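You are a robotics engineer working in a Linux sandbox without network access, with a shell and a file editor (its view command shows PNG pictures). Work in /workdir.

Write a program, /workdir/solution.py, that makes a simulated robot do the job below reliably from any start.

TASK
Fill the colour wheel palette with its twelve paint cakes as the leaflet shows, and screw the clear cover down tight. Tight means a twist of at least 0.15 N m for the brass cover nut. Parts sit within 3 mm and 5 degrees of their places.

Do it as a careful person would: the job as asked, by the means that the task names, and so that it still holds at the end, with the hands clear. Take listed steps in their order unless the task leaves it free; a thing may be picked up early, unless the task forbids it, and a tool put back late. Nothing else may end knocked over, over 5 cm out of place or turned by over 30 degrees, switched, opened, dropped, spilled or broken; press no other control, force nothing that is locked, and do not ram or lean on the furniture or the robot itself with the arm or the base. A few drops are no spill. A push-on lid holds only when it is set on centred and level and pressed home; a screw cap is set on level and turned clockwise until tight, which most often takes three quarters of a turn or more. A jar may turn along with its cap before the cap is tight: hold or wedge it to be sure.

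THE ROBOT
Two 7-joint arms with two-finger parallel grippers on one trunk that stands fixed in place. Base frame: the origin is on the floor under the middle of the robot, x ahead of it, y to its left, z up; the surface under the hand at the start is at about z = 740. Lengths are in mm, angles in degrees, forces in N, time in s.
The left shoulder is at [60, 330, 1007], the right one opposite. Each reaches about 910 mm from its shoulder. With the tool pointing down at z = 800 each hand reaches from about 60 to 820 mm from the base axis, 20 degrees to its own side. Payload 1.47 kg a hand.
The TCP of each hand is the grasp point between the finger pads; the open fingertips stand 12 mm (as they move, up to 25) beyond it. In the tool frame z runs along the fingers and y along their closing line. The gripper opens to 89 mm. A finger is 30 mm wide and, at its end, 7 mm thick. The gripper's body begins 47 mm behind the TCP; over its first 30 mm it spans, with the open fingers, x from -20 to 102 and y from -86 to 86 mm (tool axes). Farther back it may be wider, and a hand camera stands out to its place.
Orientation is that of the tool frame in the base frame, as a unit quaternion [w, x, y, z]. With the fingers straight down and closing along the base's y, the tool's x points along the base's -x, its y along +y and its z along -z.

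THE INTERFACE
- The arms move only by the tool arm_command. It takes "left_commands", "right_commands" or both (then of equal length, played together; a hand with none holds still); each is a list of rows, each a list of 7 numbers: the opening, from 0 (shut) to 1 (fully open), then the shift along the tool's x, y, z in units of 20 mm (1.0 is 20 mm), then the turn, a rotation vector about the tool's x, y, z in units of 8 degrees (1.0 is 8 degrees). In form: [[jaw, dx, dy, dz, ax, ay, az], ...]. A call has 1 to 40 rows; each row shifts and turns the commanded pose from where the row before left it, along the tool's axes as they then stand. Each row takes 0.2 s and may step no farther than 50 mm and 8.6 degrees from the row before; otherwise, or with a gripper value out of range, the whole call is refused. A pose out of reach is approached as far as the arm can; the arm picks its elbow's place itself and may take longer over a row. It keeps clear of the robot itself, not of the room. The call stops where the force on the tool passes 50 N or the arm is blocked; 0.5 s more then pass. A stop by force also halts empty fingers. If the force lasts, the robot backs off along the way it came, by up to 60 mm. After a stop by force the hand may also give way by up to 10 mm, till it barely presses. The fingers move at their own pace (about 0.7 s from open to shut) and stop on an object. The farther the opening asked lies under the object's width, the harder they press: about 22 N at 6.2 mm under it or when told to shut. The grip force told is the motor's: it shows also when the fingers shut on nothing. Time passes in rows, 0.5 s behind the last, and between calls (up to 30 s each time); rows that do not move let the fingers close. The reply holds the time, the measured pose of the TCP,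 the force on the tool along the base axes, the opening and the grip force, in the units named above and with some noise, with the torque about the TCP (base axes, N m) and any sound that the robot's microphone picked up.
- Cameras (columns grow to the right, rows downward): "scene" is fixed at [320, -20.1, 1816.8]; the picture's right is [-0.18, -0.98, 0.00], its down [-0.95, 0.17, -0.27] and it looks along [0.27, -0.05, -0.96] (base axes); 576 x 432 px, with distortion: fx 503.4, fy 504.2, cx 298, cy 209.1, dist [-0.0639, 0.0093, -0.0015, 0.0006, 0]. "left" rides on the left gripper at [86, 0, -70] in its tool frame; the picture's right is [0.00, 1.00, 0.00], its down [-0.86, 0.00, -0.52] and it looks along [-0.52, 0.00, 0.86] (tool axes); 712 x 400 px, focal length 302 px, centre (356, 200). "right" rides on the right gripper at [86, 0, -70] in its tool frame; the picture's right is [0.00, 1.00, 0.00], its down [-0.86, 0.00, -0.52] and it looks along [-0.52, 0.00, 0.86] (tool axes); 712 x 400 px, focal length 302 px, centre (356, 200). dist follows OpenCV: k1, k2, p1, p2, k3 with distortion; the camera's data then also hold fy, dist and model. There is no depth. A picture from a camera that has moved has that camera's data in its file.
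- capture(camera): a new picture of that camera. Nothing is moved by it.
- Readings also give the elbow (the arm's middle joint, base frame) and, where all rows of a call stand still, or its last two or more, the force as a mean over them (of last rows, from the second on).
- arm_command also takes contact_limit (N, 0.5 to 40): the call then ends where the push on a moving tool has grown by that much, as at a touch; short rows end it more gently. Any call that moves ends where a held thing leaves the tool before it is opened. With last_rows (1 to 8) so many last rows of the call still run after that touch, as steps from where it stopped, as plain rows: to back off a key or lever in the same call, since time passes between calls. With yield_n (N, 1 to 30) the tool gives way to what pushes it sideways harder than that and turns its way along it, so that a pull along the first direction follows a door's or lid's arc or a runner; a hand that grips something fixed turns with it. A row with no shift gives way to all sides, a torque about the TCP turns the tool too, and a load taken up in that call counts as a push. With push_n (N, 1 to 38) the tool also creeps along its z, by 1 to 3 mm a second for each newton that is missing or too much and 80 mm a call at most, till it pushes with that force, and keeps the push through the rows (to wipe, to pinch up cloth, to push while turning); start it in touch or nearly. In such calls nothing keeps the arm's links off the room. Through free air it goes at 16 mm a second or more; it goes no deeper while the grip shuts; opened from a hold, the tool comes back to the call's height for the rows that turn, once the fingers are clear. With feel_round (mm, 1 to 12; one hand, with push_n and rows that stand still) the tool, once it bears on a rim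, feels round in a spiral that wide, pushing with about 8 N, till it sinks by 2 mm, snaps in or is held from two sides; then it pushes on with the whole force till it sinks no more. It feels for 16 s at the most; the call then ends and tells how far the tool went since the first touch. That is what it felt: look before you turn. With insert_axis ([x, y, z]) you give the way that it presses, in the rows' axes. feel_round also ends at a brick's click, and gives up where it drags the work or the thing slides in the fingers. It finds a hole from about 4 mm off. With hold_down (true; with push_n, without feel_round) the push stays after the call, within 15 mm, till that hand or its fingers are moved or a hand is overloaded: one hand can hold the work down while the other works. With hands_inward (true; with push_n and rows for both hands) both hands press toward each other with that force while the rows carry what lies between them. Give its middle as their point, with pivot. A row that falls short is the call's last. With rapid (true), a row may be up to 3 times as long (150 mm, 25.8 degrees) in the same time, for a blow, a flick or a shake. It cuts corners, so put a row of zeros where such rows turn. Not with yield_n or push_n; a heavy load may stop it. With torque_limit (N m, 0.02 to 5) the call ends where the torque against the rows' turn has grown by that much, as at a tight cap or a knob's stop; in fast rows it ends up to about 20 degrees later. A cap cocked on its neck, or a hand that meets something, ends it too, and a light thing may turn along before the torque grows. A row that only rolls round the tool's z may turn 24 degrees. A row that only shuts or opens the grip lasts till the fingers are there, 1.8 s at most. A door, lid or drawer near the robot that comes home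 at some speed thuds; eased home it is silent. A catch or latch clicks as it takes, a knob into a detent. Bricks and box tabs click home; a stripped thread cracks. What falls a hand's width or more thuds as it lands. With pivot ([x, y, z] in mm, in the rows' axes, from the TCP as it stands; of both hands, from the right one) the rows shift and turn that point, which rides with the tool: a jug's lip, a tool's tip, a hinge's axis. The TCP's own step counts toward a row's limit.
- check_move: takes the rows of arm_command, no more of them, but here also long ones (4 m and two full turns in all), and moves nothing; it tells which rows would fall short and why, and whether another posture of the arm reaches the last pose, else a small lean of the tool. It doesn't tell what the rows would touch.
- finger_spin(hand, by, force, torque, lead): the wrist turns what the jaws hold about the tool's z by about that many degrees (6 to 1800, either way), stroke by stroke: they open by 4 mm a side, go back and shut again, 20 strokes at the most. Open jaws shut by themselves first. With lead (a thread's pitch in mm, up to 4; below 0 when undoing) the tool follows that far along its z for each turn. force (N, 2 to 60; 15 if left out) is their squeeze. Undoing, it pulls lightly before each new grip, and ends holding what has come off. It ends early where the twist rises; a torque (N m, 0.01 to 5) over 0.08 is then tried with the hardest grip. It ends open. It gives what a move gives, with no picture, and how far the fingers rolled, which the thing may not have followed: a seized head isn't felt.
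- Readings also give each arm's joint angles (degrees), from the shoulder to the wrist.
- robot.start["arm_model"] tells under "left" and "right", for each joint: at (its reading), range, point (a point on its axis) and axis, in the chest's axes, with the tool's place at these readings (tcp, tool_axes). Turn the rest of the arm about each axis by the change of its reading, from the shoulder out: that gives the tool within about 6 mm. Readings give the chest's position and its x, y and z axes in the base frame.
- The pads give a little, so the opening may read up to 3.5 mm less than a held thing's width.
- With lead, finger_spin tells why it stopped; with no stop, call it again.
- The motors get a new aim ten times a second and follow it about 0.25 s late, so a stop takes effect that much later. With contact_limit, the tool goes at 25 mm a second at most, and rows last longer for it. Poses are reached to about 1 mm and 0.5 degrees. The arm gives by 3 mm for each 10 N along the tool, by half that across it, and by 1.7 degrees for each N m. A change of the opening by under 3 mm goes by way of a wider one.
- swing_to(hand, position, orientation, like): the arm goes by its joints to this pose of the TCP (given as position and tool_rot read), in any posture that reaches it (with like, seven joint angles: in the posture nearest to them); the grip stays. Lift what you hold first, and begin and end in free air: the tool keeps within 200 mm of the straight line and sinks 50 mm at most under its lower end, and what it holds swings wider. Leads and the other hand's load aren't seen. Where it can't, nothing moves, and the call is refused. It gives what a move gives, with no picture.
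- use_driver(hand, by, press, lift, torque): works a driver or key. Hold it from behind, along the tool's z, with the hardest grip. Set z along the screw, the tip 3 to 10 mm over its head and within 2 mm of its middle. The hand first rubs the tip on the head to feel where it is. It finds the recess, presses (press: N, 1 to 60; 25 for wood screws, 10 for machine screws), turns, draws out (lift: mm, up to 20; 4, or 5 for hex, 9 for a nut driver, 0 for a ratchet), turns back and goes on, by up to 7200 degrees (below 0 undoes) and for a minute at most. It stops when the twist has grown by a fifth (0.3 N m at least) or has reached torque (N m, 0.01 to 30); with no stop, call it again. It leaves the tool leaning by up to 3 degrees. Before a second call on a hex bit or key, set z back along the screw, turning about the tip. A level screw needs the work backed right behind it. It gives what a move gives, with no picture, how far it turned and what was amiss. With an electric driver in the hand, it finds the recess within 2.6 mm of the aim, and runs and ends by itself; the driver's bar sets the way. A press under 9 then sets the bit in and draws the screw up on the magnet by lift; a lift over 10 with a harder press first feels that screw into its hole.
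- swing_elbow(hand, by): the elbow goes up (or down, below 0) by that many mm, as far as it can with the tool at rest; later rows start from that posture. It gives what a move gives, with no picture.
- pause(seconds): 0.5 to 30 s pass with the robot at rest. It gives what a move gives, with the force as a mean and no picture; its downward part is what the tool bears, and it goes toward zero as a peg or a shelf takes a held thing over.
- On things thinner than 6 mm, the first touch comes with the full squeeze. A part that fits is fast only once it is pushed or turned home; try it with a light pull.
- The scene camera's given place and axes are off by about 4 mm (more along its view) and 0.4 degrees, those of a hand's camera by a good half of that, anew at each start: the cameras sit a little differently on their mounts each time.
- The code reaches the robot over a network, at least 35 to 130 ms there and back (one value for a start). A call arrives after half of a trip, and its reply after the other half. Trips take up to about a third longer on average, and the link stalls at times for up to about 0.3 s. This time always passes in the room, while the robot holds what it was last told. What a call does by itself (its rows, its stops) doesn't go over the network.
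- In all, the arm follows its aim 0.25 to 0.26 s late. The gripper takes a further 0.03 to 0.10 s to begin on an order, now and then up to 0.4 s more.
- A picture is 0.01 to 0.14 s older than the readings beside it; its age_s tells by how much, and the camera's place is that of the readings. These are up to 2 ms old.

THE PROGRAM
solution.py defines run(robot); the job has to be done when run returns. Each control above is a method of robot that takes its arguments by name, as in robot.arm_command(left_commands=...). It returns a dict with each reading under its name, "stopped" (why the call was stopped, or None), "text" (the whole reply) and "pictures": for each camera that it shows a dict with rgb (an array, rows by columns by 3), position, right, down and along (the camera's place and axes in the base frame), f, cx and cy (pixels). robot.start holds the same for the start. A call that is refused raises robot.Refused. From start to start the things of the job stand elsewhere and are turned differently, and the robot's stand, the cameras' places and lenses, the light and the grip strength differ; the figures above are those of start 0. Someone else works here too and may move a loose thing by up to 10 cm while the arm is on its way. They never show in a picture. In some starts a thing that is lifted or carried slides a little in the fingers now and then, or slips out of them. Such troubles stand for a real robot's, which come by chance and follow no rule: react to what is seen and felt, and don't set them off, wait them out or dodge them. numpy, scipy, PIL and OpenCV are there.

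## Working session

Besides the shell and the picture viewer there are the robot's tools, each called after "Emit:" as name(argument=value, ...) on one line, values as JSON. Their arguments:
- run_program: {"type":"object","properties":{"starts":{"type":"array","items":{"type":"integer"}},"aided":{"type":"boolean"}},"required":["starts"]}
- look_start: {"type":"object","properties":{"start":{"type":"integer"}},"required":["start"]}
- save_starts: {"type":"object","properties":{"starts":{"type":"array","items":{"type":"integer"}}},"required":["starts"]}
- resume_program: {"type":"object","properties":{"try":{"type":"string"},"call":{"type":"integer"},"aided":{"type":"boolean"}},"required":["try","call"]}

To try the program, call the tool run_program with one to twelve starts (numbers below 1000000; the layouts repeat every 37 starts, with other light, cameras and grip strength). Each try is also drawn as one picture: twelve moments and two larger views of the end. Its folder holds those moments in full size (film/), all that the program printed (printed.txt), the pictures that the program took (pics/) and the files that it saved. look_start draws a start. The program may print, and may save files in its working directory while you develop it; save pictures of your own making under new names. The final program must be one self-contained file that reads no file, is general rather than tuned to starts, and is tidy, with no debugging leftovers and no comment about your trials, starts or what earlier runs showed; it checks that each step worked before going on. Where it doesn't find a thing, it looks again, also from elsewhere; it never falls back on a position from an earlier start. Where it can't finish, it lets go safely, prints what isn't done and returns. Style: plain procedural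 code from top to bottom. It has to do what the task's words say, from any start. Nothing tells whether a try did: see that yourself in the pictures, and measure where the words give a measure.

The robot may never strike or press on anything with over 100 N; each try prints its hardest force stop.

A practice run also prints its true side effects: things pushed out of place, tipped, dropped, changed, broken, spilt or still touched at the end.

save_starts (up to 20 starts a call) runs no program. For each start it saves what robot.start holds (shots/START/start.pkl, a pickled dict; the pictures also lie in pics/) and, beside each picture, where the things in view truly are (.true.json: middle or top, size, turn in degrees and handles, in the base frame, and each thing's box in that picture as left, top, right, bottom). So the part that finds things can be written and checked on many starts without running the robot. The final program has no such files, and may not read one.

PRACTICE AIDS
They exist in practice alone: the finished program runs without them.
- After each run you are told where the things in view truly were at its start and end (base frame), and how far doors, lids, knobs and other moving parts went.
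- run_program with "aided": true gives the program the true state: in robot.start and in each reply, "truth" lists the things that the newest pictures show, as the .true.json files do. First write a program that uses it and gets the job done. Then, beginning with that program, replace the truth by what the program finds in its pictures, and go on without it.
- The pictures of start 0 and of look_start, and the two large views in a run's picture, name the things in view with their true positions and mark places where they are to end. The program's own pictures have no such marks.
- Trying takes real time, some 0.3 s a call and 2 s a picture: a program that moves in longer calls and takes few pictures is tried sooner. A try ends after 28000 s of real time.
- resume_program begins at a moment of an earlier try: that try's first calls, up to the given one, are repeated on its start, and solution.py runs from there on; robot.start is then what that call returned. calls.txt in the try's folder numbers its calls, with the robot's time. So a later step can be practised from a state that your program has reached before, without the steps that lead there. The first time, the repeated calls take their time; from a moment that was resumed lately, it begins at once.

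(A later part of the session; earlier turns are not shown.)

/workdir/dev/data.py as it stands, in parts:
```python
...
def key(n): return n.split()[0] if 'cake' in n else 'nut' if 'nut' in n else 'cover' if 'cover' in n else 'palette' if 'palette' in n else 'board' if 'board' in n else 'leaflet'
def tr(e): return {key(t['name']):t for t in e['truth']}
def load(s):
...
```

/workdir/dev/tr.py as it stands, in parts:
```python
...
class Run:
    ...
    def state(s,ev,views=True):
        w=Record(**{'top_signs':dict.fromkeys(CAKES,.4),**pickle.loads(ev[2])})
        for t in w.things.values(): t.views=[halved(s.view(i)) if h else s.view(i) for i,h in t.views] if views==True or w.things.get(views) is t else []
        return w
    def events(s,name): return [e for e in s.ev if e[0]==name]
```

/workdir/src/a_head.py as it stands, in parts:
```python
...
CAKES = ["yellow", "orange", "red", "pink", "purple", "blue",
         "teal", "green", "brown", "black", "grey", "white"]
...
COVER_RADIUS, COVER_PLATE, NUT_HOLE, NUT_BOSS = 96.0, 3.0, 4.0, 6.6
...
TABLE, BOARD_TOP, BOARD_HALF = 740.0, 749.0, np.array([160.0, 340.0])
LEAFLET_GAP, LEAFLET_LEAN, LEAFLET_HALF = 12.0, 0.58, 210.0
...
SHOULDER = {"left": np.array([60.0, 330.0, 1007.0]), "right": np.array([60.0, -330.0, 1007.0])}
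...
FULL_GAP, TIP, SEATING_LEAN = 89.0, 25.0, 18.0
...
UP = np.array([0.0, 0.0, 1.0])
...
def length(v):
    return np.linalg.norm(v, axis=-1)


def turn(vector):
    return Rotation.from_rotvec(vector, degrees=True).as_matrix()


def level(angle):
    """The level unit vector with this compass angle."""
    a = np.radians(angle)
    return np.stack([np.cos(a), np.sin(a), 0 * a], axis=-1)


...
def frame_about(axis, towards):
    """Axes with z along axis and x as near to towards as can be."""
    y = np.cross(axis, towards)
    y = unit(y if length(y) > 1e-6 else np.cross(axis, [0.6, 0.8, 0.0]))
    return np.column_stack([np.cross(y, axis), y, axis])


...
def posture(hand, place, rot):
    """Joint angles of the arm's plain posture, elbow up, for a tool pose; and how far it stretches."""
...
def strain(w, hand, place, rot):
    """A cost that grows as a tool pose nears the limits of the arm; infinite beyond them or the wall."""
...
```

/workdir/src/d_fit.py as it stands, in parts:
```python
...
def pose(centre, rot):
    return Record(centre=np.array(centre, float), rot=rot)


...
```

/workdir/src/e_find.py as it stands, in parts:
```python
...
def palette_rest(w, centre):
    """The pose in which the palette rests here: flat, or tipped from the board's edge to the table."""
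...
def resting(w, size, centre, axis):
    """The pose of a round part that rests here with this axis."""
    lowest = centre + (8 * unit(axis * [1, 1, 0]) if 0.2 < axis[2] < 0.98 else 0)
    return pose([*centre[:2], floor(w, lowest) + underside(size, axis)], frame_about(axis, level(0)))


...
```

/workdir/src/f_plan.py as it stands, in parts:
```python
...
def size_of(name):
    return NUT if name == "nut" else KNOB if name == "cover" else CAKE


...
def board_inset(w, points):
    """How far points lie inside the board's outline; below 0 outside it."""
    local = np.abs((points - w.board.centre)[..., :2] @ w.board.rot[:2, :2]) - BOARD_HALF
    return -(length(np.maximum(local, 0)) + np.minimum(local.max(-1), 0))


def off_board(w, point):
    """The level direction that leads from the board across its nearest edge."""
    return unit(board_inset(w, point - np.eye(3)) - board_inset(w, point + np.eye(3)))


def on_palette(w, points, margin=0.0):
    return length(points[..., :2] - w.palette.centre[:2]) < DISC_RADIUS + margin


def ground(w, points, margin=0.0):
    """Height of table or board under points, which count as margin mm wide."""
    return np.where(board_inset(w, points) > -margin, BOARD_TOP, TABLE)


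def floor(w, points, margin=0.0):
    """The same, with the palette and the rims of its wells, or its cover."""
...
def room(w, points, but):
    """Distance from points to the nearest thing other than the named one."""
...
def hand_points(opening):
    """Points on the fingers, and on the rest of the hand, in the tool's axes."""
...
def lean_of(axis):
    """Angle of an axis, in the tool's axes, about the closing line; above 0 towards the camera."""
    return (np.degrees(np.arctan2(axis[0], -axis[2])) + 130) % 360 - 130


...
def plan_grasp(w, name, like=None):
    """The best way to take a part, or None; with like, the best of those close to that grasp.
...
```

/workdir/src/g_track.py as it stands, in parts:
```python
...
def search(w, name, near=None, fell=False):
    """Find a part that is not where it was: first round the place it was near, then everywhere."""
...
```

View /workdir/runs/032_start38/film.png

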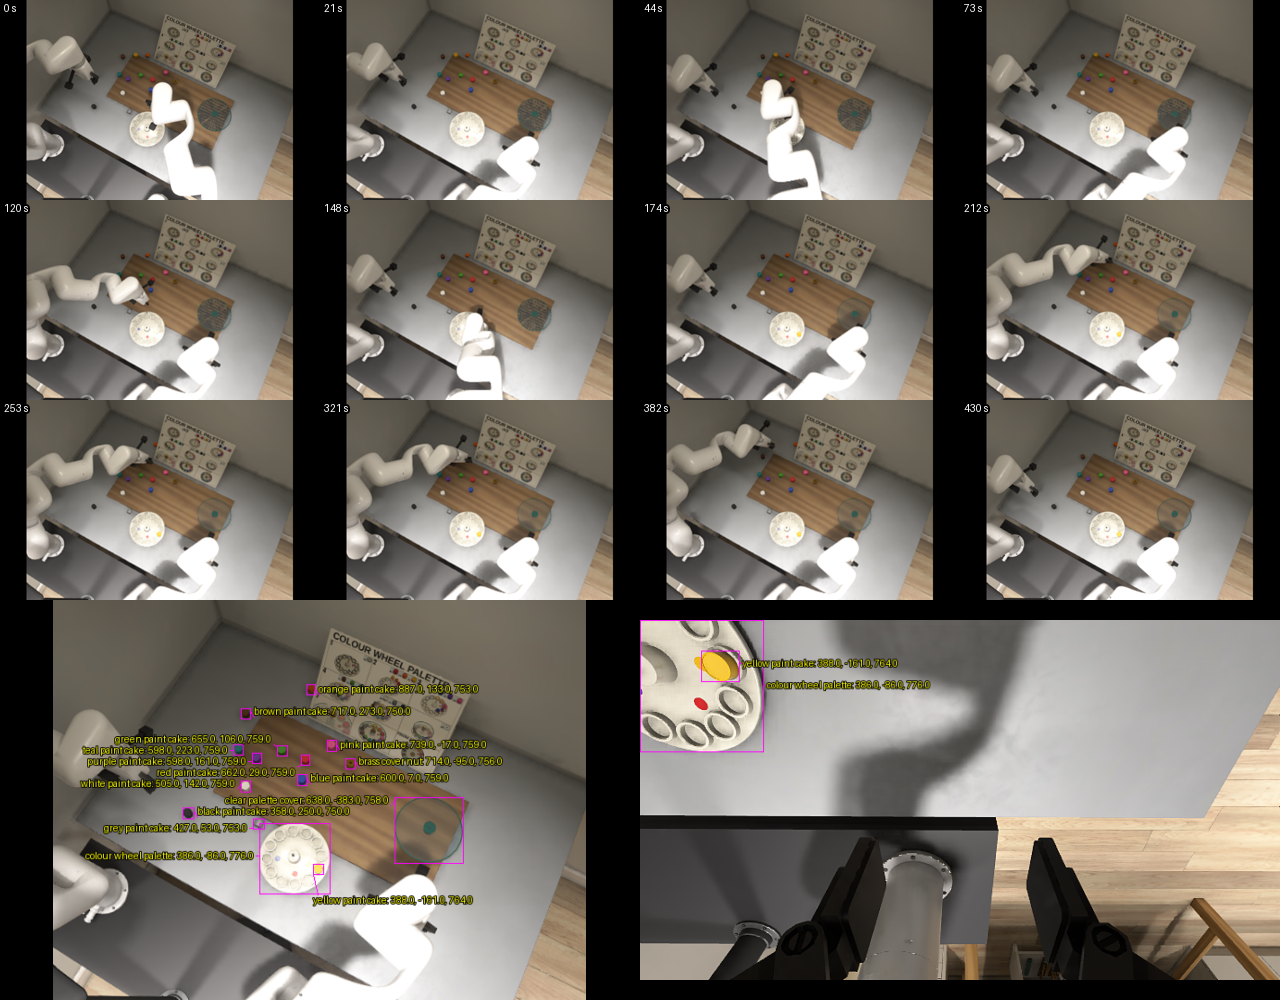

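```bash
cd /workdir && ls -ld --time-style=full-iso runs/02[3-9]_* runs/03*_* | awk '{print $7,$9}' | sort; for s in 1 0 13; do echo "-- $s"; cat runs/032_start$s/printed.txt | tail -5; ls runs/032_start$s/pics | wc -l; ls -l --time-style=full-iso runs/032_start$s/pics | tail -1; done; cat dev/tr.py; head -20 $(find runs/032_start38 -name trace.txt) | cut -c1-200
```

```text
00:08:33.374712839 runs/029_start20
00:09:55.054715654 runs/029_start6
00:11:07.702718158 runs/029_start1
00:11:36.154719139 runs/029_start7
00:11:51.510719668 runs/029_start12
00:26:31.502314999 runs/030_start1
00:42:22.266347766 runs/031_start7
00:43:16.762349645 runs/032_start13
00:43:18.794349715 runs/032_start1
00:43:19.314349732 runs/032_start0
00:50:39.758364912 runs/032_start38
22:36:12.014521860 runs/023_start29
22:39:26.942528578 runs/023_start4
22:42:41.358535278 runs/024_start6
22:44:35.702539219 runs/024_start4
23:03:25.750578165 runs/025_start29
23:09:45.078591239 runs/026_start29
23:34:38.354642703 runs/027_start29
23:50:00.386674481 runs/028_start4
-- 1
106
-rw-r--r-- 1 agent agent 346368 1970-01-01 00:00:00.000000000 +0000 358_right.png
-- 0
106
-rw-r--r-- 1 agent agent 291446 1970-01-01 00:00:00.000000000 +0000 370_left.png
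-- 13
102
-rw-r--r-- 1 agent agent 308328 1970-01-01 00:00:00.000000000 +0000 362_left.png
exec(open('/workdir/dev/data.py').read())
class Run:
    def __init__(s,d):
        s.dir=glob.glob(f'/workdir/runs/{d}*')[0]; D=pickle.load(open(s.dir+'/trace.pkl','rb')); s.log=D['log']; s.ev=D['events']; s.c={}
        s.mount=pickle.loads(s.ev[-1][2])['mount']
    def view(s,i):
        if i not in s.c:
            if len(s.c)>30: s.c.pop(next(iter(s.c)))
            e=s.log[i]; p=dict(e['pic']); p['rgb']=cv2.imdecode(p['rgb'],-1)
            v=make_view(Record(mount=s.mount),e['hand'],p,e['place'],e['gap']); v.id=i; v.truth=tr(e) if e['truth'] else {}; s.c[i]=v
        return s.c[i]
    def state(s,ev,views=True):
        w=Record(**{'top_signs':dict.fromkeys(CAKES,.4),**pickle.loads(ev[2])})
        for t in w.things.values(): t.views=[halved(s.view(i)) if h else s.view(i) for i,h in t.views] if views==True or w.things.get(views) is t else []
        return w
    def events(s,name): return [e for e in s.ev if e[0]==name]
   0.0 c1    swing right [-14. -29.  -0. 138.   0.  70. -14.]
   4.3 c3   swing left [ 11. -23.   1. 137.   1.  66.  16.]
  18.3 c14    swing left [  4. -28.   0. 138.   0.  70.   4.]
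  44.4 c32    swing right [ 33. -12.  -0. 139.  -0.  53. 125.]
  56.2 c40    swing right [ 37. -10.  -3. 138.  -0.  53. -87.]
  68.5 c46  measure_palette True [387.5 -85.8 752.7] t3>-180 yaw -89.0 sup 0.71 true [386. -86. 776.] t3 
  70.0 c48    swing right [-14. -29.  -1. 138.  -0.  70. -14.]
  77.8 c52 set_up {'left': array([-1.1, -0.4, -2.4,  0.1, -0.2,  0.2]), 'right': array([ 1.5, -0.9, -2.8, -0. ,  0.1, -0. ])} [ 792.7 -113.1  744. ]
     cover [ 637.7 -381.4  758. ] t2>103 true [ 638. -383.  758.] t0
     yellow [761.9 203.1 759. ] t0>0 s0.71 true [760. 203. 759.] t0
     orange [796.3 140.8 753. ] t90>-0 s0.67 true [795. 140. 753.] t90
     red [661.6  29.  759. ] t0>0 s0.75 true [662.  29. 759.] t0
     pink [738.6 -17.1 759. ] t0>0 s0.73 true [739. -17. 759.] t0
     purple [597.9 162.2 759. ] t0>0 s0.73 true [598. 161. 759.] t0
     blue [599.6   7.7 759. ] t0>0 s0.76 true [600.   7. 759.] t0
     teal [598.6 224.1 759. ] t0>0 s0.75 true [598. 223. 759.] t0
     green [655.3 107.2 759. ] t0>0 s0.77 true [655. 106. 759.] t0
     brown [718.2 273.2 750. ] t0>0 s0.80 true [717. 273. 750.] t0
     black [359.8 251.4 750. ] t0>0 s0.75 true [358. 250. 750.] t0
     grey [426.3  53.4 753. ] t90>180 s0.62 true [427.  53. 753.] t90
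```

```bash
cd /workdir && cat dev/data.py | head -30; cat > dev/far.py <<'E'
exec(open('/workdir/dev/tr.py').read())
R=Run('032_start38'); ev=R.events('search')[2]; w=R.state(ev,views=False)
t=w.things['orange']; print(t.centre,t.rot[:,2],w.leaflet)
name='orange'
rows=[]
for tilt in (24,32,40,47,55,62,70):
  for a in range(-60,61,6):
    down=np.sin(np.radians(tilt))*level(a)-np.cos(np.radians(tilt))*UP
    for kind,rots in (('side',[frame_about(down,s*t.rot[:,2]) for s in (-1,1)]),):
      for rot in rots:
        place=t.centre-rot@[0,0,18.5]
        tips=np.array([[x,y*s,TIP] for x in(-15,0,15) for y in (13,29) for s in(-1,1)])
        pts=place+tips@rot.T; short=max(0,(floor(w,pts,3)+2.2-pts[:,2]).max()); place=place+short*UP
        j,span=posture('left',place,rot)
        f,b=(place+p@rot.T for p in hand_points(44))
        if rot[2,0]>0: rows.append((tilt,a,round(lean_of(t.rot[:,2]@rot)),round(span),round(strain(w,'left',place,rot),1),round(short),round(room(w,f,name).min()),round(room(w,b,name).min()),round((b[:,2]-floor(w,b,5)).min()),j[4:].round()))
for r in rows:
    if r[3]<650: print(r)
E
python dev/far.py
```

```text
import pickle,glob,sys,time,numpy as np,cv2
np.set_printoptions(precision=2,suppress=True,linewidth=170)
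for f in sorted(glob.glob('/workdir/src/[a-h]*.py')): exec(compile(open(f).read(),f,'exec'))
RUNS={int(p.split('start')[1].split('/')[0]):p for p in sorted(glob.glob('/workdir/runs/01[013]_start*/log.pkl'))}
def key(n): return n.split()[0] if 'cake' in n else 'nut' if 'nut' in n else 'cover' if 'cover' in n else 'palette' if 'palette' in n else 'board' if 'board' in n else 'leaflet'
def tr(e): return {key(t['name']):t for t in e['truth']}
def load(s):
    d=pickle.load(open(RUNS[s],'rb'))
    w=Record(mount={h:np.zeros(6) for h in OTHER},things={},seated=[],failed=[])
    V=[]
    for e in d['log']:
        v=make_view(w,e['hand'],e['pic'],e['place'],e['gap']); v.tag=e['tag']; v.truth=tr(e); V.append(v)
    T={}
    for v in V[::-1]: T.update(v.truth)
    return w,V,T
def crop(v,p,r=45,z=3,img=None):
    u=project(v,np.array(p,float))
    im=cv2.getRectSubPix((v.rgb if img is None else img).astype(np.uint8),(2*r,2*r),(float(u[0]),float(u[1])))
    return cv2.resize(im,None,fx=z,fy=z,interpolation=cv2.INTER_CUBIC),u
def sheet(ims,cols,out='/tmp/a.png'):
    h=max(i.shape[0] for i in ims);ww=max(i.shape[1] for i in ims)
    W=np.zeros((h*((len(ims)+cols-1)//cols),ww*cols,3),np.uint8)
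    for k,i in enumerate(ims): W[k//cols*h:k//cols*h+i.shape[0],k%cols*ww:k%cols*ww+i.shape[1]]=i
    cv2.imwrite(out,W[...,::-1])
def label(im,t): cv2.putText(im,t,(2,12),0,.42,(255,0,255),1); return im
def ready(s):
    import os
    w,V,T=load(s); f=f'/tmp/ready{s}.pkl'
    if not os.path.exists(f):
        S=V[:8]; find_board(w,S); p=find_palette(w,S,(300,800,-450,200)); w.palette=p
[887.98 132.57 753.  ] [ 0.97 -0.26 -0.  ] [ 792.71 -113.06  744.  ]
(32, -12, 122, 649, inf, 4, -2, -17, 39, array([-1., 39., -1.]))
(40, -42, 125, 647, inf, 13, 6, 4, 27, array([ 35.,  37., -21.]))
(40, -36, 127, 641, inf, 11, 6, -1, 28, array([ 33.,  30., -23.]))
(40, -30, 128, 636, inf, 9, 5, -4, 30, array([ 29.,  24., -22.]))
(40, -24, 129, 633, inf, 7, 3, -8, 32, array([ 22.,  19., -17.]))
(40, -18, 130, 630, np.float64(9.5), 5, 1, -12, 34, array([ 11.,  16., -10.]))
(40, -12, 130, 630, np.float64(9.8), 5, -1, -16, 34, array([-3., 16.,  0.]))
(40, -6, 129, 631, np.float64(8.8), 7, -3, -19, 32, array([-16.,  18.,  10.]))
(40, 0, 128, 634, inf, 9, -5, -23, 30, array([-26.,  21.,  16.]))
(40, 6, 127, 638, inf, 11, -7, -32, 28, array([-31.,  26.,  19.]))
(40, 12, 125, 644, inf, 13, -8, -39, 27, array([-34.,  33.,  19.]))
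(47, -48, 128, 645, inf, 16, 6, 11, 19, array([ 51.,  37., -30.]))
(47, -42, 131, 638, inf, 15, 6, 7, 20, array([ 53.,  29., -35.]))
(47, -36, 133, 632, inf, 14, 6, 3, 22, array([ 53.,  22., -39.]))
(47, -30, 135, 628, np.float64(9.8), 12, 6, 0, 24, array([ 51.,  16., -39.]))
(47, -24, 136, 628, np.float64(12.7), 9, 4, -5, 27, array([ 36.,  11., -44.]))
(47, -18, 137, 638, inf, 6, 2, -10, 29, array([  0.,  12., -59.]))
(47, -12, 137, 629, inf, 6, 0, -15, 29, array([16.,  8., 39.]))
(47, -6, 136, 636, inf, 9, -3, -19, 27, array([-13.,  12.,  53.]))
(47, 0, 135, 627, np.float64(11.4), 12, -5, -27, 24, array([-47.,  13.,  35.]))
(47, 6, 133, 630, np.float64(8.4), 14, -7, -31, 22, array([-52.,  19.,  35.]))
(47, 12, 131, 634, inf, 15, -9, -36, 20, array([-53.,  25.,  33.]))
(47, 18, 128, 641, inf, 16, -10, -43, 19, array([-52.,  33.,  30.]))
(47, 24, 125, 648, inf, 17, -11, -51, 18, array([-49.,  42.,  21.]))
(55, -54, 130, 647, inf, 19, 7, 19, 10, array([ 64.,  43., -34.]))
(55, -48, 133, 638, inf, 19, 6, 15, 11, array([ 70.,  34., -44.]))
(55, -42, 137, 632, inf, 18, 5, 10, 12, array([ 75.,  27., -51.]))
(55, -36, 140, 629, np.float64(10.3), 16, 5, 5, 14, array([ 79.,  20., -59.]))
(55, -30, 142, 635, inf, 14, 5, 1, 17, array([ 66.,  14., -77.]))
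(55, 6, 140, 629, np.float64(12.4), 16, -7, -24, 14, array([-79.,  16.,  60.]))
(55, 12, 137, 630, np.float64(8.3), 18, -8, -26, 12, array([-77.,  23.,  51.]))
(55, 18, 133, 635, inf, 19, -9, -34, 11, array([-73.,  30.,  44.]))
(55, 24, 130, 642, inf, 19, -10, -43, 10, array([-68.,  38.,  36.]))
(62, -54, 133, 644, inf, 21, 8, 25, 3, array([ 78.,  43., -42.]))
(62, -48, 138, 635, inf, 21, 7, 19, 4, array([ 85.,  35., -52.]))
(62, -42, 142, 629, np.float64(6.7), 20, 5, 13, 5, array([ 93.,  28., -62.]))
(62, -36, 146, 627, np.float64(10.9), 19, 5, 7, 7, array([100.,  22., -74.]))
(62, -30, 149, 630, np.float64(15.7), 16, 4, 2, 9, array([104.,  15., -90.]))
(62, -24, 151, 609, inf, 13, 5, -2, 13, array([154.,  20., -28.]))
(62, -18, 152, 611, inf, 8, 4, -6, 17, array([171.,  20., -19.]))
(62, -12, 152, 611, inf, 8, 0, -13, 17, array([-178.,   21.,    2.]))
(62, -6, 151, 609, inf, 13, -3, -18, 13, array([-164.,   20.,   18.]))
(62, 0, 149, 635, inf, 16, -5, -21, 9, array([-96.,  11., 100.]))
(62, 6, 146, 627, np.float64(13.4), 19, -6, -23, 7, array([-103.,   18.,   77.]))
(62, 12, 142, 627, np.float64(8.7), 20, -7, -25, 5, array([-96.,  25.,  64.]))
(62, 18, 138, 631, np.float64(6.6), 21, -8, -29, 4, array([-89.,  32.,  54.]))
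(62, 24, 133, 639, inf, 21, -8, -40, 3, array([-82.,  39.,  44.]))
(62, 30, 129, 648, inf, 21, -9, -52, 2, array([-74.,  47.,  30.]))
(70, -54, 137, 642, inf, 22, 10, 32, -7, array([ 91.,  46., -46.]))
(70, -48, 142, 633, inf, 22, 8, 25, -6, array([100.,  40., -57.]))
(70, -42, 147, 626, inf, 22, 7, 19, -5, array([109.,  34., -69.]))
(70, -36, 151, 623, inf, 21, 5, 11, -2, array([119.,  28., -83.]))
(70, -30, 155, 623, inf, 19, 4, 4, 0, array([ 130.,   23., -101.]))
(70, -24, 158, 627, inf, 16, 4, -2, 4, array([ 144.,   17., -124.]))
(70, -18, 160, 631, inf, 9, 5, -5, 10, array([ 162.,   13., -155.]))
(70, -12, 160, 633, inf, 9, 1, -12, 10, array([-174.,   12.,  166.]))
(70, -6, 158, 629, inf, 16, -2, -17, 4, array([-153.,   15.,  131.]))
(70, 0, 155, 624, inf, 19, -4, -19, 0, array([-137.,   20.,  105.]))
(70, 6, 151, 623, inf, 21, -4, -20, -2, array([-124.,   25.,   87.]))
(70, 12, 147, 624, inf, 22, -4, -21, -5, array([-114.,   31.,   72.]))
(70, 18, 142, 629, np.float64(7.9), 22, -5, -28, -6, array([-105.,   36.,   60.]))
(70, 24, 137, 637, inf, 22, -5, -41, -7, array([-96.,  43.,  50.]))
(70, 30, 132, 647, inf, 22, -6, -54, -8, array([-87.,  49.,  35.]))
```

```bash
cd /workdir && ls runs/032_start38/pics | grep png | sed -n 22,30p; ls runs/032_start38/film
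```

```text
113_right.png
119_right.png
126_left.png
130_left.png
135_left.png
139_left.png
144_left.png
148_left.png
153_left.png
00_0s.png
01_21s.png
02_44s.png
03_73s.png
04_120s.png
05_148s.png
06_174s.png
07_212s.png
08_253s.png
09_321s.png
10_382s.png
11_430s.png
```

View /workdir/runs/032_start38/pics/130_left.png

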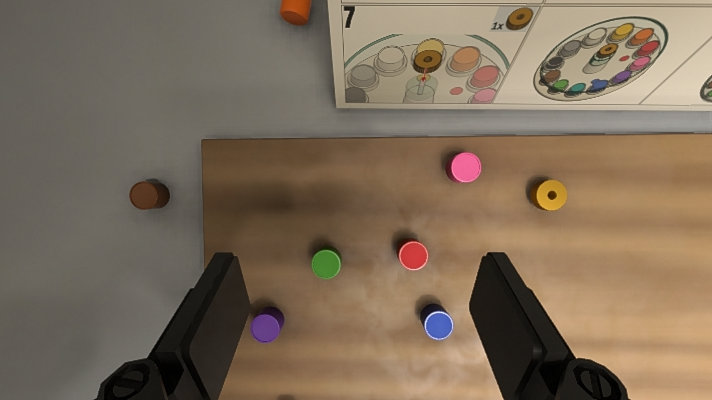

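View /workdir/runs/032_start38/film/11_430s.png

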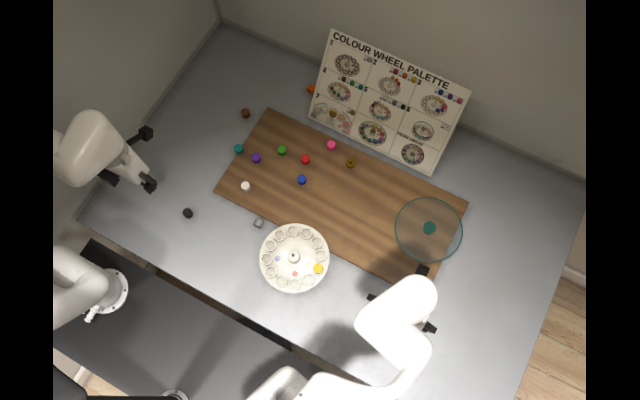

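```bash
cd /workdir && cat > dev/moves.py <<'E'
import glob,re,numpy as np
for t in sorted(glob.glob('/workdir/runs/0[1-3]*/trace.txt')):
    L=open(t).read().split('\n')
    if any('DROP' in l for l in L): continue
    first={}
    for l in L:
        m=re.match(r'\s+(\w+) \[.*true \[([^\]]*)\] t(\d+)',l)
        if m: first[m[1]]=(np.array(m[2].split(),float),m[3])
    cur=None;seen=set()
    for l in L:
        m=re.search(r'===== (\w+)',l)
        if m: cur=m[1]
        if ' take ' in l and 'gap' in l: seen.add(cur)
        m=re.search(r'(inspect #\d+ \w+|search ->).*true \[([^\]]*)\] t(\d+)',l)
        if m and cur in first and cur not in seen:
            p=np.array(m[2].split(),float); d=p-first[cur][0]
            if np.linalg.norm(d)>8: print(t.split('/')[-2],cur,first[cur],'->',p,m[3],'d',d.round(),round(np.linalg.norm(d))); seen.add(cur)
E
python dev/moves.py
```

```text
015_start11 yellow (array([318., 198., 750.]), '0') -> [392. 185. 750.] 0 d [ 74. -13.   0.] 75
015_start18 orange (array([345.,  -6., 750.]), '0') -> [348.  71. 750.] 0 d [ 3. 77.  0.] 77
016_start44 black (array([571., 122., 759.]), '0') -> [526. 145. 759.] 0 d [-45.  23.   0.] 51
017_start43 yellow (array([626.,   2., 759.]), '0') -> [596.  22. 759.] 0 d [-30.  20.   0.] 36
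017_start43 orange (array([473.,  51., 759.]), '0') -> [528. -31. 762.] 90 d [ 55. -82.   3.] 99
017_start43 red (array([ 406., -207.,  750.]), '0') -> [ 491. -235.  759.] 0 d [ 85. -28.   9.] 90
017_start43 pink (array([440., -10., 754.]), '31') -> [509. -57. 759.] 0 d [ 69. -47.   5.] 84
017_start43 purple (array([450., 234., 750.]), '0') -> [558.   1. 762.] 90 d [ 108. -233.   12.] 257
017_start43 blue (array([315., -19., 750.]), '0') -> [511. -58. 759.] 0 d [196. -39.   9.] 200
017_start43 teal (array([667., 104., 759.]), '0') -> [580.  -7. 759.] 0 d [ -87. -111.    0.] 141
017_start43 green (array([650., 246., 750.]), '0') -> [559.  -6. 762.] 90 d [ -91. -252.   12.] 268
017_start43 brown (array([751., -73., 759.]), '0') -> [582. -10. 759.] 0 d [-169.   63.    0.] 180
017_start43 black (array([504., 238., 750.]), '0') -> [560.  -1. 762.] 90 d [  56. -239.   12.] 246
017_start43 grey (array([377., -84., 750.]), '0') -> [487. -45. 762.] 90 d [110.  39.  12.] 117
017_start43 white (array([595., 257., 750.]), '0') -> [559.  -2. 762.] 90 d [ -36. -259.   12.] 262
017_start50 yellow (array([641., 223., 750.]), '0') -> [576. -30. 762.] 90 d [ -65. -253.   12.] 261
017_start50 orange (array([510., 135., 759.]), '0') -> [543. -32. 762.] 90 d [  33. -167.    3.] 170
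017_start50 red (array([ 410., -198.,  750.]), '0') -> [ 496. -197.  759.] 0 d [86.  1.  9.] 86
017_start50 pink (array([631.,  13., 759.]), '0') -> [625. -23. 759.] 0 d [ -6. -36.   0.] 36
017_start50 purple (array([612., 172., 759.]), '0') -> [600. -46. 762.] 90 d [ -12. -218.    3.] 218
017_start50 blue (array([342., -81., 750.]), '0') -> [ 512. -152.  759.] 0 d [170. -71.   9.] 184
017_start50 teal (array([534.,  72., 759.]), '0') -> [608. -57. 762.] 90 d [  74. -129.    3.] 149
017_start50 green (array([729.,  65., 759.]), '0') -> [608. -36. 759.] 0 d [-121. -101.    0.] 158
017_start50 brown (array([759., 160., 759.]), '0') -> [621. -60. 762.] 90 d [-138. -220.    3.] 260
017_start50 black (array([582., 111., 759.]), '0') -> [614. -62. 762.] 90 d [  32. -173.    3.] 176
017_start50 grey (array([412., -23., 750.]), '0') -> [ 517. -103.  762.] 90 d [105. -80.  12.] 133
017_start50 white (array([644.,  67., 759.]), '0') -> [620. -39. 759.] 0 d [ -24. -106.    0.] 109
032_start38 orange (array([795., 140., 753.]), '90') -> [887. 133. 753.] 90 d [92. -7.  0.] 92
```

```bash
cd /workdir && cat dev/pi.py | head -40; ls shots | tr '\n' ' '; ls shots/3 shots/3/pics; python -c "
import json;d=json.load(open('/workdir/shots/3/pics/000_scene.true.json'));print(d if isinstance(d,dict) else d[:3])" | cut -c1-1500; nproc
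```

```text
import sys,glob,re,numpy as np
for pat in sys.argv[1:]:
  for d in sorted(glob.glob(f'/workdir/runs/{pat}')):
    o=[];f=0
    for l in open(d+'/trace.txt'):
        if '=====' in l: cur=l.split()[-1];f=0
        if 'feel_round' in l: f+=1
        if 'put_in True' in l:
            v=[float(x) for x in re.findall(r'-?\d+\.?\d*',l.split('True')[1])][:3]
            o.append('%s%s(%.1f %.1f %.1f)'%(cur[:3],'*'*f,*v))
    print(d.split('/')[-1],' '.join(o))
0 1 10 11 12 13 14 15 16 17 18 19 2 20 21 22 23 24 25 26 27 28 29 3 30 31 32 33 34 35 36 4 5 6 7 8 9 shots/3:
pics
start.pkl

shots/3/pics:
000_left.json
000_left.png
000_left.true.json
000_right.json
000_right.png
000_right.true.json
000_scene.json
000_scene.png
000_scene.true.json
{'time_s': 0.0, 'things': [{'name': 'colour wheel palette', 'centre': [570.0, -165.0, 780.0], 'size': [198.0, 198.0, 62.0], 'yaw': -90.0, 'tilt': 0, 'foot_top_z': [749.0, 811.0], 'box': [298, 172, 390, 265]}, {'name': 'yellow paint cake', 'centre': [439.0, -84.0, 754.0], 'size': [26.0, 26.0, 20.0], 'yaw': 97.0, 'tilt': 28, 'foot_top_z': [738.0, 770.0], 'box': [317, 283, 331, 299]}, {'name': 'orange paint cake', 'centre': [756.0, -29.0, 759.0], 'size': [26.0, 26.0, 20.0], 'yaw': -28.0, 'tilt': 0, 'foot_top_z': [749.0, 769.0], 'box': [255, 141, 268, 156]}, {'name': 'red paint cake', 'centre': [671.0, 228.0, 750.0], 'size': [26.0, 26.0, 20.0], 'yaw': 42.0, 'tilt': 0, 'foot_top_z': [740.0, 760.0], 'box': [141, 208, 156, 223]}, {'name': 'pink paint cake', 'centre': [596.0, -15.0, 759.0], 'size': [26.0, 26.0, 20.0], 'yaw': -7.0, 'tilt': 0, 'foot_top_z': [749.0, 769.0], 'box': [265, 215, 278, 230]}, {'name': 'purple paint cake', 'centre': [698.0, 102.0, 759.0], 'size': [26.0, 26.0, 20.0], 'yaw': -121.0, 'tilt': 0, 'foot_top_z': [749.0,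 769.0], 'box': [199, 181, 213, 195]}, {'name': 'blue paint cake', 'centre': [797.0, 136.0, 753.0], 'size': [26.0, 26.0, 20.0], 'yaw': -88.0, 'tilt': 90, 'foot_top_z': [735.0, 770.0], 'box': [175, 142, 189, 156]}, {'name': 'teal paint cake', 'centre': [347.0, 77.0, 750.0], 'size': [26.0, 26.0, 20.0], 'yaw': 38.0, 'tilt': 0, 'foot_top_z': [740.0, 760.0], 'box': [246, 351, 261, 365]}, {'name': 'green paint cake', 'centre': [558.0, 63.0, 759.0], 'size': [
2
```

```bash
cd /workdir && cat > dev/mc.py <<'E'
exec(open('/workdir/dev/data.py').read())
import json
def layout(s):
    T={}
    for f in glob.glob(f'/workdir/shots/{s}/pics/*.true.json'):
        for t in json.load(open(f))['things']: T[key(t['name'])]=t
    if 'board' not in T or 'palette' not in T: return None,T
    w=Record(things={},seated=[],failed=[])
    w.board=pose([*T['board']['centre'][:2],BOARD_TOP],np.eye(3))
    w.palette=palette_rest(w,np.array(T['palette']['centre']))
    w.leaflet=w.board.centre+[BOARD_HALF[0]+LEAFLET_GAP+8,0,-5]
    if 'leaflet' in T: w.leaflet[1]=T['leaflet']['centre'][1]
    for n in CAKES+['cover','nut']:
        if n in T:
            t=T[n];c=np.array(t['centre'])
            ax=UP if t['tilt']<8 else level(t['yaw']-90) if t['tilt']>70 else turn(t['tilt']*np.cross(UP,off_board(w,c)))@UP
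            w.things[n]=pose(c,frame_about(ax,level(0)))
    return w,T
if __name__=='__main__':
    rng=np.random.default_rng(int(sys.argv[1])); N=0;bad=[]
    for rep in range(int(sys.argv[2])):
      for s in range(37):
        w,T=layout(s)
        if w is None: print('skip',s,sorted(T)); continue
        order=CAKES+['cover','nut']
        for n in order:
            if n not in w.things: continue
            t=w.things[n]
            for _ in range(30):
                c=t.centre+rng.uniform(40,100)*level(rng.uniform(0,360)); wide=COVER_RADIUS if n=='cover' else 16
                p=c.copy();p[2]=ground(w,c)+1
                if room(w,p[None],n)[0]>wide+5 and not on_palette(w,c,wide+5) and ground(w,c)==ground(w,t.centre) and abs(board_inset(w,c))>min(wide,14) and c[0]>250: break
            else: del w.things[n]; continue
            ax=t.rot[:,2] if abs(t.rot[2,2])<.2 else UP
            w.things[n]=resting(w,size_of(n),c,turn(rng.uniform(-20,20)*UP)@ax)
            g=plan_grasp(w,n);N+=1
            if g is None or g.cost>130:
                print(s,n,t.centre,'->',w.things[n].centre.round(),'lying' if ax[2]<.5 else '', 'far %.0f'%min(length(w.things[n].centre-x) for x in SHOULDER.values()),'leaf',(c-w.leaflet)[:2].round(),None if g is None else round(g.cost),flush=True)
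                bad.append(g is None)
            del w.things[n]
            if n!='nut': w.seated.append(n)
    print(N,sum(bad),len(bad))
E
(timeout 560 python dev/mc.py 1 2 > /tmp/mc1.txt &  timeout 560 python dev/mc.py 2 2 > /tmp/mc2.txt; wait); cat /tmp/mc1.txt /tmp/mc2.txt | cut -c1-150
```

```text
3 blue [797. 136. 753.] -> [890. 108. 753.] lying far 896 leaf [100. 273.] 165
skip 4 ['black', 'blue', 'brown', 'cover', 'green', 'grey', 'nut', 'orange', 'palette', 'pink', 'purple', 'red', 'teal', 'white', 'yellow']
skip 23 ['black', 'blue', 'brown', 'cover', 'green', 'grey', 'nut', 'orange', 'palette', 'pink', 'purple', 'red', 'teal', 'white', 'yellow']
skip 4 ['black', 'blue', 'brown', 'cover', 'green', 'grey', 'nut', 'orange', 'palette', 'pink', 'purple', 'red', 'teal', 'white', 'yellow']
16 teal [816.  91. 750.] -> [856.  74. 750.]  far 874 leaf [ 66. 239.] 150
skip 23 ['black', 'blue', 'brown', 'cover', 'green', 'grey', 'nut', 'orange', 'palette', 'pink', 'purple', 'red', 'teal', 'white', 'yellow']
24 yellow [819. 153. 750.] -> [891.  94. 750.]  far 901 leaf [101. 259.] None
980 1 3
1 orange [795. 140. 753.] -> [864. 125. 753.] lying far 868 leaf [ 74. 240.] 199
skip 4 ['black', 'blue', 'brown', 'cover', 'green', 'grey', 'nut', 'orange', 'palette', 'pink', 'purple', 'red', 'teal', 'white', 'yellow']
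skip 23 ['black', 'blue', 'brown', 'cover', 'green', 'grey', 'nut', 'orange', 'palette', 'pink', 'purple', 'red', 'teal', 'white', 'yellow']
1 orange [795. 140. 753.] -> [871. 118. 753.] lying far 876 leaf [ 81. 233.] None
3 blue [797. 136. 753.] -> [825.  71. 753.] lying far 847 leaf [ 35. 236.] None
skip 4 ['black', 'blue', 'brown', 'cover', 'green', 'grey', 'nut', 'orange', 'palette', 'pink', 'purple', 'red', 'teal', 'white', 'yellow']
skip 23 ['black', 'blue', 'brown', 'cover', 'green', 'grey', 'nut', 'orange', 'palette', 'pink', 'purple', 'red', 'teal', 'white', 'yellow']
980 2 3
```

Emit:
run_program(starts=[1,0,13], aided=true)

```text
start 1: the program ran to its end; ended at 1062 s after 617 calls; force stops 0; side effects: none; picture: runs/033_start1/film.png
truly, at the start (base frame, mm): colour wheel palette middle [386.0, -86.0, 776.0], turned -179.0 degrees; yellow paint cake middle [760.0, 203.0, 759.0], turned -164.0 degrees; orange paint cake middle [795.0, 140.0, 753.0], turned 91.0 degrees; red paint cake middle [662.0, 29.0, 759.0], turned -12.0 degrees; pink paint cake middle [739.0, -17.0, 759.0], turned 177.0 degrees; purple paint cake middle [598.0, 161.0, 759.0], turned 131.0 degrees; blue paint cake middle [600.0, 7.0, 759.0], turned 22.0 degrees; teal paint cake middle [598.0, 223.0, 759.0], turned -170.0 degrees; green paint cake middle [655.0, 106.0, 759.0], turned 178.0 degrees; brown paint cake middle [717.0, 273.0, 750.0], turned -34.0 degrees; black paint cake middle [358.0, 250.0, 750.0], turned 77.0 degrees; grey paint cake middle [427.0, 53.0, 753.0], turned 93.0 degrees; white paint cake middle [505.0, 142.0, 759.0], turned 19.0 degrees; clear palette cover middle [638.0, -383.0, 758.0], turned 76.0 degrees; brass cover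 nut middle [714.0, -95.0, 756.0], turned 125.0 degrees; paint project board middle [610.0, -115.0, 744.0], turned -90.0 degrees
truly, at the end (base frame, mm): colour wheel palette middle [385.0, -87.0, 776.0], turned -179.0 degrees; yellow paint cake middle [387.0, -161.0, 764.0], turned 173.0 degrees; orange paint cake middle [350.0, -153.0, 762.0], turned 125.0 degrees; red paint cake middle [321.0, -126.0, 761.0], turned -83.0 degrees; pink paint cake middle [311.0, -88.0, 760.0], turned 93.0 degrees; purple paint cake middle [320.0, -51.0, 761.0], turned -9.0 degrees; blue paint cake middle [346.0, -23.0, 762.0], turned 42.0 degrees; teal paint cake middle [384.0, -12.0, 764.0], turned 165.0 degrees; green paint cake middle [421.0, -21.0, 766.0], turned 121.0 degrees; brown paint cake middle [450.0, -47.0, 768.0], turned -115.0 degrees; black paint cake middle [460.0, -85.0, 769.0], turned 131.0 degrees; grey paint cake middle [451.0, -122.0, 768.0], turned 9.0 degrees; white paint cake middle [424.0, -150.0, 767.0], turned 25.0 degrees; clear palette cover middle [384.0, -86.0, 786.0], turned 126.0 degrees; brass cover nut middle [384.0, -87.0, 802.0], turned 107.0 degrees
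Done.
calls 617 pics 107 cpu 116 elbow (420.5, 1) wall 543

start 0: the program ran to its end; ended at 1061 s after 616 calls; force stops 0; side effects: none; picture: runs/033_start0/film.png
truly, at the start (base frame, mm): colour wheel palette middle [522.0, -143.0, 780.0], turned -89.0 degrees; yellow paint cake middle [388.0, -12.0, 750.0], turned -146.0 degrees; orange paint cake middle [535.0, 39.0, 759.0], turned -73.0 degrees; red paint cake middle [642.0, 233.0, 750.0], turned 167.0 degrees; pink paint cake middle [360.0, 80.0, 750.0], turned -171.0 degrees; purple paint cake middle [495.0, 112.0, 759.0], turned 87.0 degrees; blue paint cake middle [712.0, 120.0, 759.0], turned 41.0 degrees; teal paint cake middle [698.0, 202.0, 753.0], turned -179.0 degrees; green paint cake middle [744.0, 7.0, 759.0], turned 6.0 degrees; brown paint cake middle [713.0, 60.0, 759.0], turned 2.0 degrees; black paint cake middle [741.0, -58.0, 759.0], turned -161.0 degrees; grey paint cake middle [570.0, 187.0, 754.0], turned 23.0 degrees; white paint cake middle [653.0, -218.0, 759.0], turned -73.0 degrees; clear palette cover middle [591.0, -492.0, 758.0], turned 1.0 degrees; brass cover nut middle [666.0, -136.0, 756.0], turned -44.0 degrees; paint project board middle [610.0, -165.0, 744.0], turned -90.0 degrees
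truly, at the end (base frame, mm): colour wheel palette middle [522.0, -143.0, 780.0], turned -90.0 degrees; yellow paint cake middle [597.0, -142.0, 768.0], turned -176.0 degrees; orange paint cake middle [587.0, -179.0, 768.0], turned -43.0 degrees; red paint cake middle [560.0, -207.0, 768.0], turned 172.0 degrees; pink paint cake middle [522.0, -218.0, 768.0], turned 148.0 degrees; purple paint cake middle [485.0, -208.0, 768.0], turned 37.0 degrees; blue paint cake middle [458.0, -181.0, 768.0], turned -28.0 degrees; teal paint cake middle [447.0, -143.0, 768.0], turned -161.0 degrees; green paint cake middle [457.0, -106.0, 768.0], turned 51.0 degrees; brown paint cake middle [484.0, -78.0, 768.0], turned 17.0 degrees; black paint cake middle [522.0, -68.0, 768.0], turned -178.0 degrees; grey paint cake middle [559.0, -78.0, 768.0], turned -63.0 degrees; white paint cake middle [586.0, -105.0, 768.0], turned 38.0 degrees; clear palette cover middle [522.0, -142.0, 789.0], turned 46.0 degrees; brass cover nut middle [522.0, -143.0, 806.0], turned -61.0 degrees; paint project board middle [610.0, -165.0, 744.0], turned -90.0 degrees
Done.
calls 616 pics 103 cpu 108 elbow (356.1, 4) wall 493

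start 13: the program ran to its end; ended at 965 s after 560 calls; force stops 0; side effects: none; picture: runs/033_start13/film.png
truly, at the start (base frame, mm): colour wheel palette middle [639.0, -160.0, 780.0], turned -16.0 degrees; yellow paint cake middle [641.0, 223.0, 750.0], turned 57.0 degrees; orange paint cake middle [510.0, 135.0, 759.0], turned -76.0 degrees; red paint cake middle [410.0, -198.0, 750.0], turned -26.0 degrees; pink paint cake middle [631.0, 13.0, 759.0], turned 114.0 degrees; purple paint cake middle [612.0, 172.0, 759.0], turned 174.0 degrees; blue paint cake middle [342.0, -81.0, 750.0], turned 82.0 degrees; teal paint cake middle [534.0, 72.0, 759.0], turned 127.0 degrees; green paint cake middle [729.0, 65.0, 759.0], turned 130.0 degrees; brown paint cake middle [759.0, 160.0, 759.0], turned -120.0 degrees; black paint cake middle [582.0, 111.0, 759.0], turned 44.0 degrees; grey paint cake middle [412.0, -23.0, 750.0], turned 76.0 degrees; white paint cake middle [644.0, 67.0, 759.0], turned 75.0 degrees; clear palette cover middle [541.0, -433.0, 758.0], turned 41.0 degrees; brass cover nut middle [470.0, -254.0, 756.0], turned -147.0 degrees; paint project board middle [610.0, -165.0, 744.0], turned -90.0 degrees
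truly, at the end (base frame, mm): colour wheel palette middle [637.0, -161.0, 780.0], turned -16.0 degrees; yellow paint cake middle [658.0, -90.0, 768.0], turned 32.0 degrees; orange paint cake middle [691.0, -110.0, 768.0], turned -121.0 degrees; red paint cake middle [709.0, -144.0, 768.0], turned -96.0 degrees; pink paint cake middle [709.0, -182.0, 768.0], turned 164.0 degrees; purple paint cake middle [689.0, -216.0, 768.0], turned -175.0 degrees; blue paint cake middle [655.0, -234.0, 768.0], turned 62.0 degrees; teal paint cake middle [616.0, -233.0, 768.0], turned 87.0 degrees; green paint cake middle [583.0, -214.0, 768.0], turned 54.0 degrees; brown paint cake middle [564.0, -180.0, 768.0], turned 156.0 degrees; black paint cake middle [565.0, -141.0, 768.0], turned 84.0 degrees; grey paint cake middle [585.0, -107.0, 768.0], turned 86.0 degrees; white paint cake middle [619.0, -89.0, 768.0], turned 49.0 degrees; clear palette cover middle [636.0, -161.0, 789.0], turned 70.0 degrees; brass cover nut middle [637.0, -161.0, 806.0], turned -171.0 degrees; paint project board middle [610.0, -165.0, 744.0], turned -90.0 degrees
Done.
calls 560 pics 95 cpu 93 elbow (358.6, 1) wall 493
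```

```bash
cd /workdir; for d in runs/033_*; do echo $d; grep -E "CURVE|!!" $(find $d -name trace.txt) | sed -E 's/^ *[0-9.]+ c[0-9]+ +//; s/\.0([], )])/\1/g' | cut -c1-170; done
```

```text
runs/033_start0
CURVE grip 21.7
CURVE 720 0.07 720 False [522.7, -143.6, 833.7] [(-89, [523, -143, 780]), (-41, [523, -143, 810])]
CURVE 720 0.07 720 False [522.1, -143.2, 832] [(-89, [522, -143, 780]), (-40, [522, -143, 808])]
CURVE 720 0.07 720 False [521.8, -142.8, 830.4] [(-89, [522, -143, 780]), (-39, [522, -143, 806])]
CURVE 720 0.07 11 True [521.8, -142.7, 830.5] [(-89, [522, -143, 780]), (-52, [522, -143, 806])]
CURVE 30 0.22 11 True [521.8, -142.7, 830.5] [(-89, [522, -143, 780]), (-69, [522, -143, 806])]
CURVE 10 0.25 10 False [521.8, -142.6, 830.4] [(-89, [522, -143, 780]), (-70, [522, -143, 806])]
CURVE 10 0.25 10 False [521.8, -142.6, 830.4] [(-90, [522, -143, 780]), (-70, [522, -143, 806])]
CURVE roll 1 10 22.1 [0.07, -0.04, 0.16] [0.9, 1.9, 0] [(-90, [522, -143, 780]), (-71, [522, -143, 806])]
CURVE roll 1 10 22.3 [0.02, 0.01, 0.08] [0.4, 2.1, -0.1] [(-90, [522, -143, 780]), (-71, [522, -143, 806])]
CURVE roll 3 3 21.8 [-0.01, 0.01, 0.22] [1.6, 0.4, 0] [(-90, [522, -143, 780]), (-72, [522, -143, 806])]
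CURVE roll 3 3 21.5 [-0.02, -0.03, 0.14] [1, 0.3, 0.7] [(-90, [522, -143, 780]), (-72, [522, -143, 806])]
CURVE roll 0.3 30 22.4 [0, -0.02, 0.14] [0.1, -1.6, -0.2] [(-90, [522, -143, 780]), (-72, [522, -143, 806])]
CURVE roll 0.3 30 22.1 [0.02, -0.07, 0.05] [0.7, -0.9, -0.3] [(-90, [522, -143, 780]), (-74, [522, -143, 806])]
CURVE back [0.05, 0.03, -0.04] [(-90, [522, -143, 780]), (-73, [522, -143, 806])]
CURVE back [0, -0.06, -0.16] [(-90, [522, -143, 780]), (-73, [522, -143, 806])]
CURVE back [0.02, 0.05, -0.26] [(-90, [522, -143, 780]), (-72, [522, -143, 806])]
CURVE back [-0.04, 0.07, -0.16] [(-90, [522, -143, 780]), (-69, [522, -143, 806])]
CURVE back [0.01, -0.02, -0.05] [(-90, [522, -143, 780]), (-65, [522, -143, 806])]
CURVE back [-0.02, -0.02, -0.11] [(-90, [522, -143, 780]), (-61, [522, -143, 806])]
runs/033_start1
CURVE grip 22.3
CURVE 720 0.07 720 False [383.3, -85.8, 830.3] [(-178, [386, -86, 776]), (134, [384, -86, 806])]
CURVE 720 0.07 720 False [382.1, -86.4, 828.3] [(-178, [386, -86, 776]), (133, [384, -86, 804])]
CURVE 720 0.07 720 False [382, -86.5, 826.3] [(-178, [385, -86, 776]), (132, [384, -86, 802])]
CURVE 720 0.07 2 True [382, -86.5, 826.4] [(-178, [385, -86, 776]), (127, [384, -86, 802])]
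CURVE 30 0.22 11 True [382.1, -86.6, 826.5] [(-178, [385, -87, 776]), (109, [384, -87, 802])]
CURVE 10 0.25 10 False [381.9, -86.5, 826.4] [(-178, [385, -87, 776]), (109, [384, -87, 802])]
CURVE 10 0.25 10 False [381.8, -86.5, 826.4] [(-178, [385, -87, 776]), (109, [384, -87, 802])]
CURVE roll 1 10 22.1 [0.01, 0, 0.2] [-0.4, -0.3, 0.2] [(-178, [385, -87, 776]), (108, [384, -87, 802])]
CURVE roll 1 10 22.2 [-0.01, 0.01, 0.09] [0.3, 1.4, -0.3] [(-178, [385, -87, 776]), (108, [384, -87, 802])]
CURVE roll 3 3 21.5 [0.01, -0.01, 0.25] [-0.9, 0.8, -0.1] [(-178, [385, -87, 776]), (107, [384, -87, 802])]
CURVE roll 3 3 22 [0.05, -0.02, 0.03] [-0.3, 0.9, -0.1] [(-178, [385, -87, 776]), (107, [384, -87, 802])]
CURVE roll 0.3 30 21.7 [-0.02, 0.01, 0.07] [-0.6, -1.9, 0] [(-179, [385, -87, 776]), (107, [384, -87, 802])]
CURVE roll 0.3 30 21.7 [-0.03, 0.06, 0.15] [-2.4, -0.7, 1.4] [(-179, [385, -87, 776]), (105, [384, -87, 802])]
CURVE back [-0.02, 0.02, -0.06] [(-179, [385, -87, 776]), (105, [384, -87, 802])]
CURVE back [0.09, -0.03, -0.11] [(-179, [385, -87, 776]), (105, [384, -87, 802])]
CURVE back [0.04, 0.02, -0.16] [(-179, [385, -87, 776]), (106, [384, -87, 802])]
CURVE back [0.04, -0.01, -0.08] [(-179, [385, -87, 776]), (106, [384, -87, 802])]
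CURVE back [-0.04, 0.01, -0.07] [(-179, [385, -87, 776]), (107, [384, -87, 802])]
CURVE back [0, 0.02, -0.08] [(-179, [385, -87, 776]), (107, [384, -87, 802])]
runs/033_start13
CURVE grip 28.2
CURVE 720 0.07 720 False [637.7, -160.9, 833.6] [(-16, [637, -161, 780]), (-138, [637, -161, 810])]
CURVE 720 0.07 720 False [637.3, -161, 831.7] [(-16, [637, -161, 780]), (-137, [637, -161, 808])]
CURVE 720 0.07 720 False [637.1, -161, 829.6] [(-16, [637, -161, 780]), (-137, [637, -161, 806])]
CURVE 720 0.07 2 True [636.8, -161.1, 829.7] [(-16, [637, -161, 780]), (-145, [637, -161, 806])]
CURVE 30 0.22 11 True [636.7, -160.9, 829.8] [(-16, [637, -161, 780]), (-159, [637, -161, 806])]
CURVE 10 0.25 1 True [636.7, -160.8, 829.9] [(-16, [637, -161, 780]), (-165, [637, -161, 806])]
CURVE 10 0.25 0 True [636.4, -160.6, 830.4] [(-16, [637, -161, 780]), (-168, [637, -161, 806])]
CURVE roll 1 10 27.8 [0.05, 0.03, 0.31] [1.3, 2.5, 0.6] [(-16, [637, -161, 780]), (-169, [637, -161, 806])]
CURVE roll 1 10 28 [0.06, 0.01, 0.1] [0, 2.8, 1.4] [(-16, [637, -161, 780]), (-169, [637, -161, 806])]
CURVE roll 3 3 27.7 [-0.03, -0.03, 0.31] [2.8, 1.4, 0.7] [(-16, [637, -161, 780]), (-170, [637, -161, 806])]
CURVE roll 3 3 28.8 [0.05, -0.11, 0.19] [4.1, 3.3, 0] [(-16, [637, -161, 780]), (-170, [637, -161, 806])]
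CURVE roll 0.3 30 27.9 [0.03, 0.02, 0.17] [0.8, 1.1, 0.3] [(-16, [637, -161, 780]), (-171, [637, -161, 806])]
CURVE roll 0.3 30 28.2 [0.04, -0.05, 0.26] [1, 2, -0.8] [(-16, [637, -162, 780]), (-173, [637, -162, 806])]
CURVE back [-0.01, 0, -0.05] [(-16, [637, -162, 780]), (-173, [637, -162, 806])]
CURVE back [-0.03, 0.01, -0.18] [(-16, [637, -161, 780]), (-173, [637, -161, 806])]
CURVE back [-0.05, 0.03, -0.24] [(-16, [637, -161, 780]), (-172, [637, -161, 806])]
CURVE back [0.03, 0.02, -0.21] [(-16, [637, -161, 780]), (-171, [637, -161, 806])]
CURVE back [0.03, 0.02, -0.19] [(-16, [637, -161, 780]), (-171, [637, -161, 806])]
CURVE back [-0.02, -0.04, -0.13] [(-16, [637, -161, 780]), (-171, [637, -161, 806])]
```

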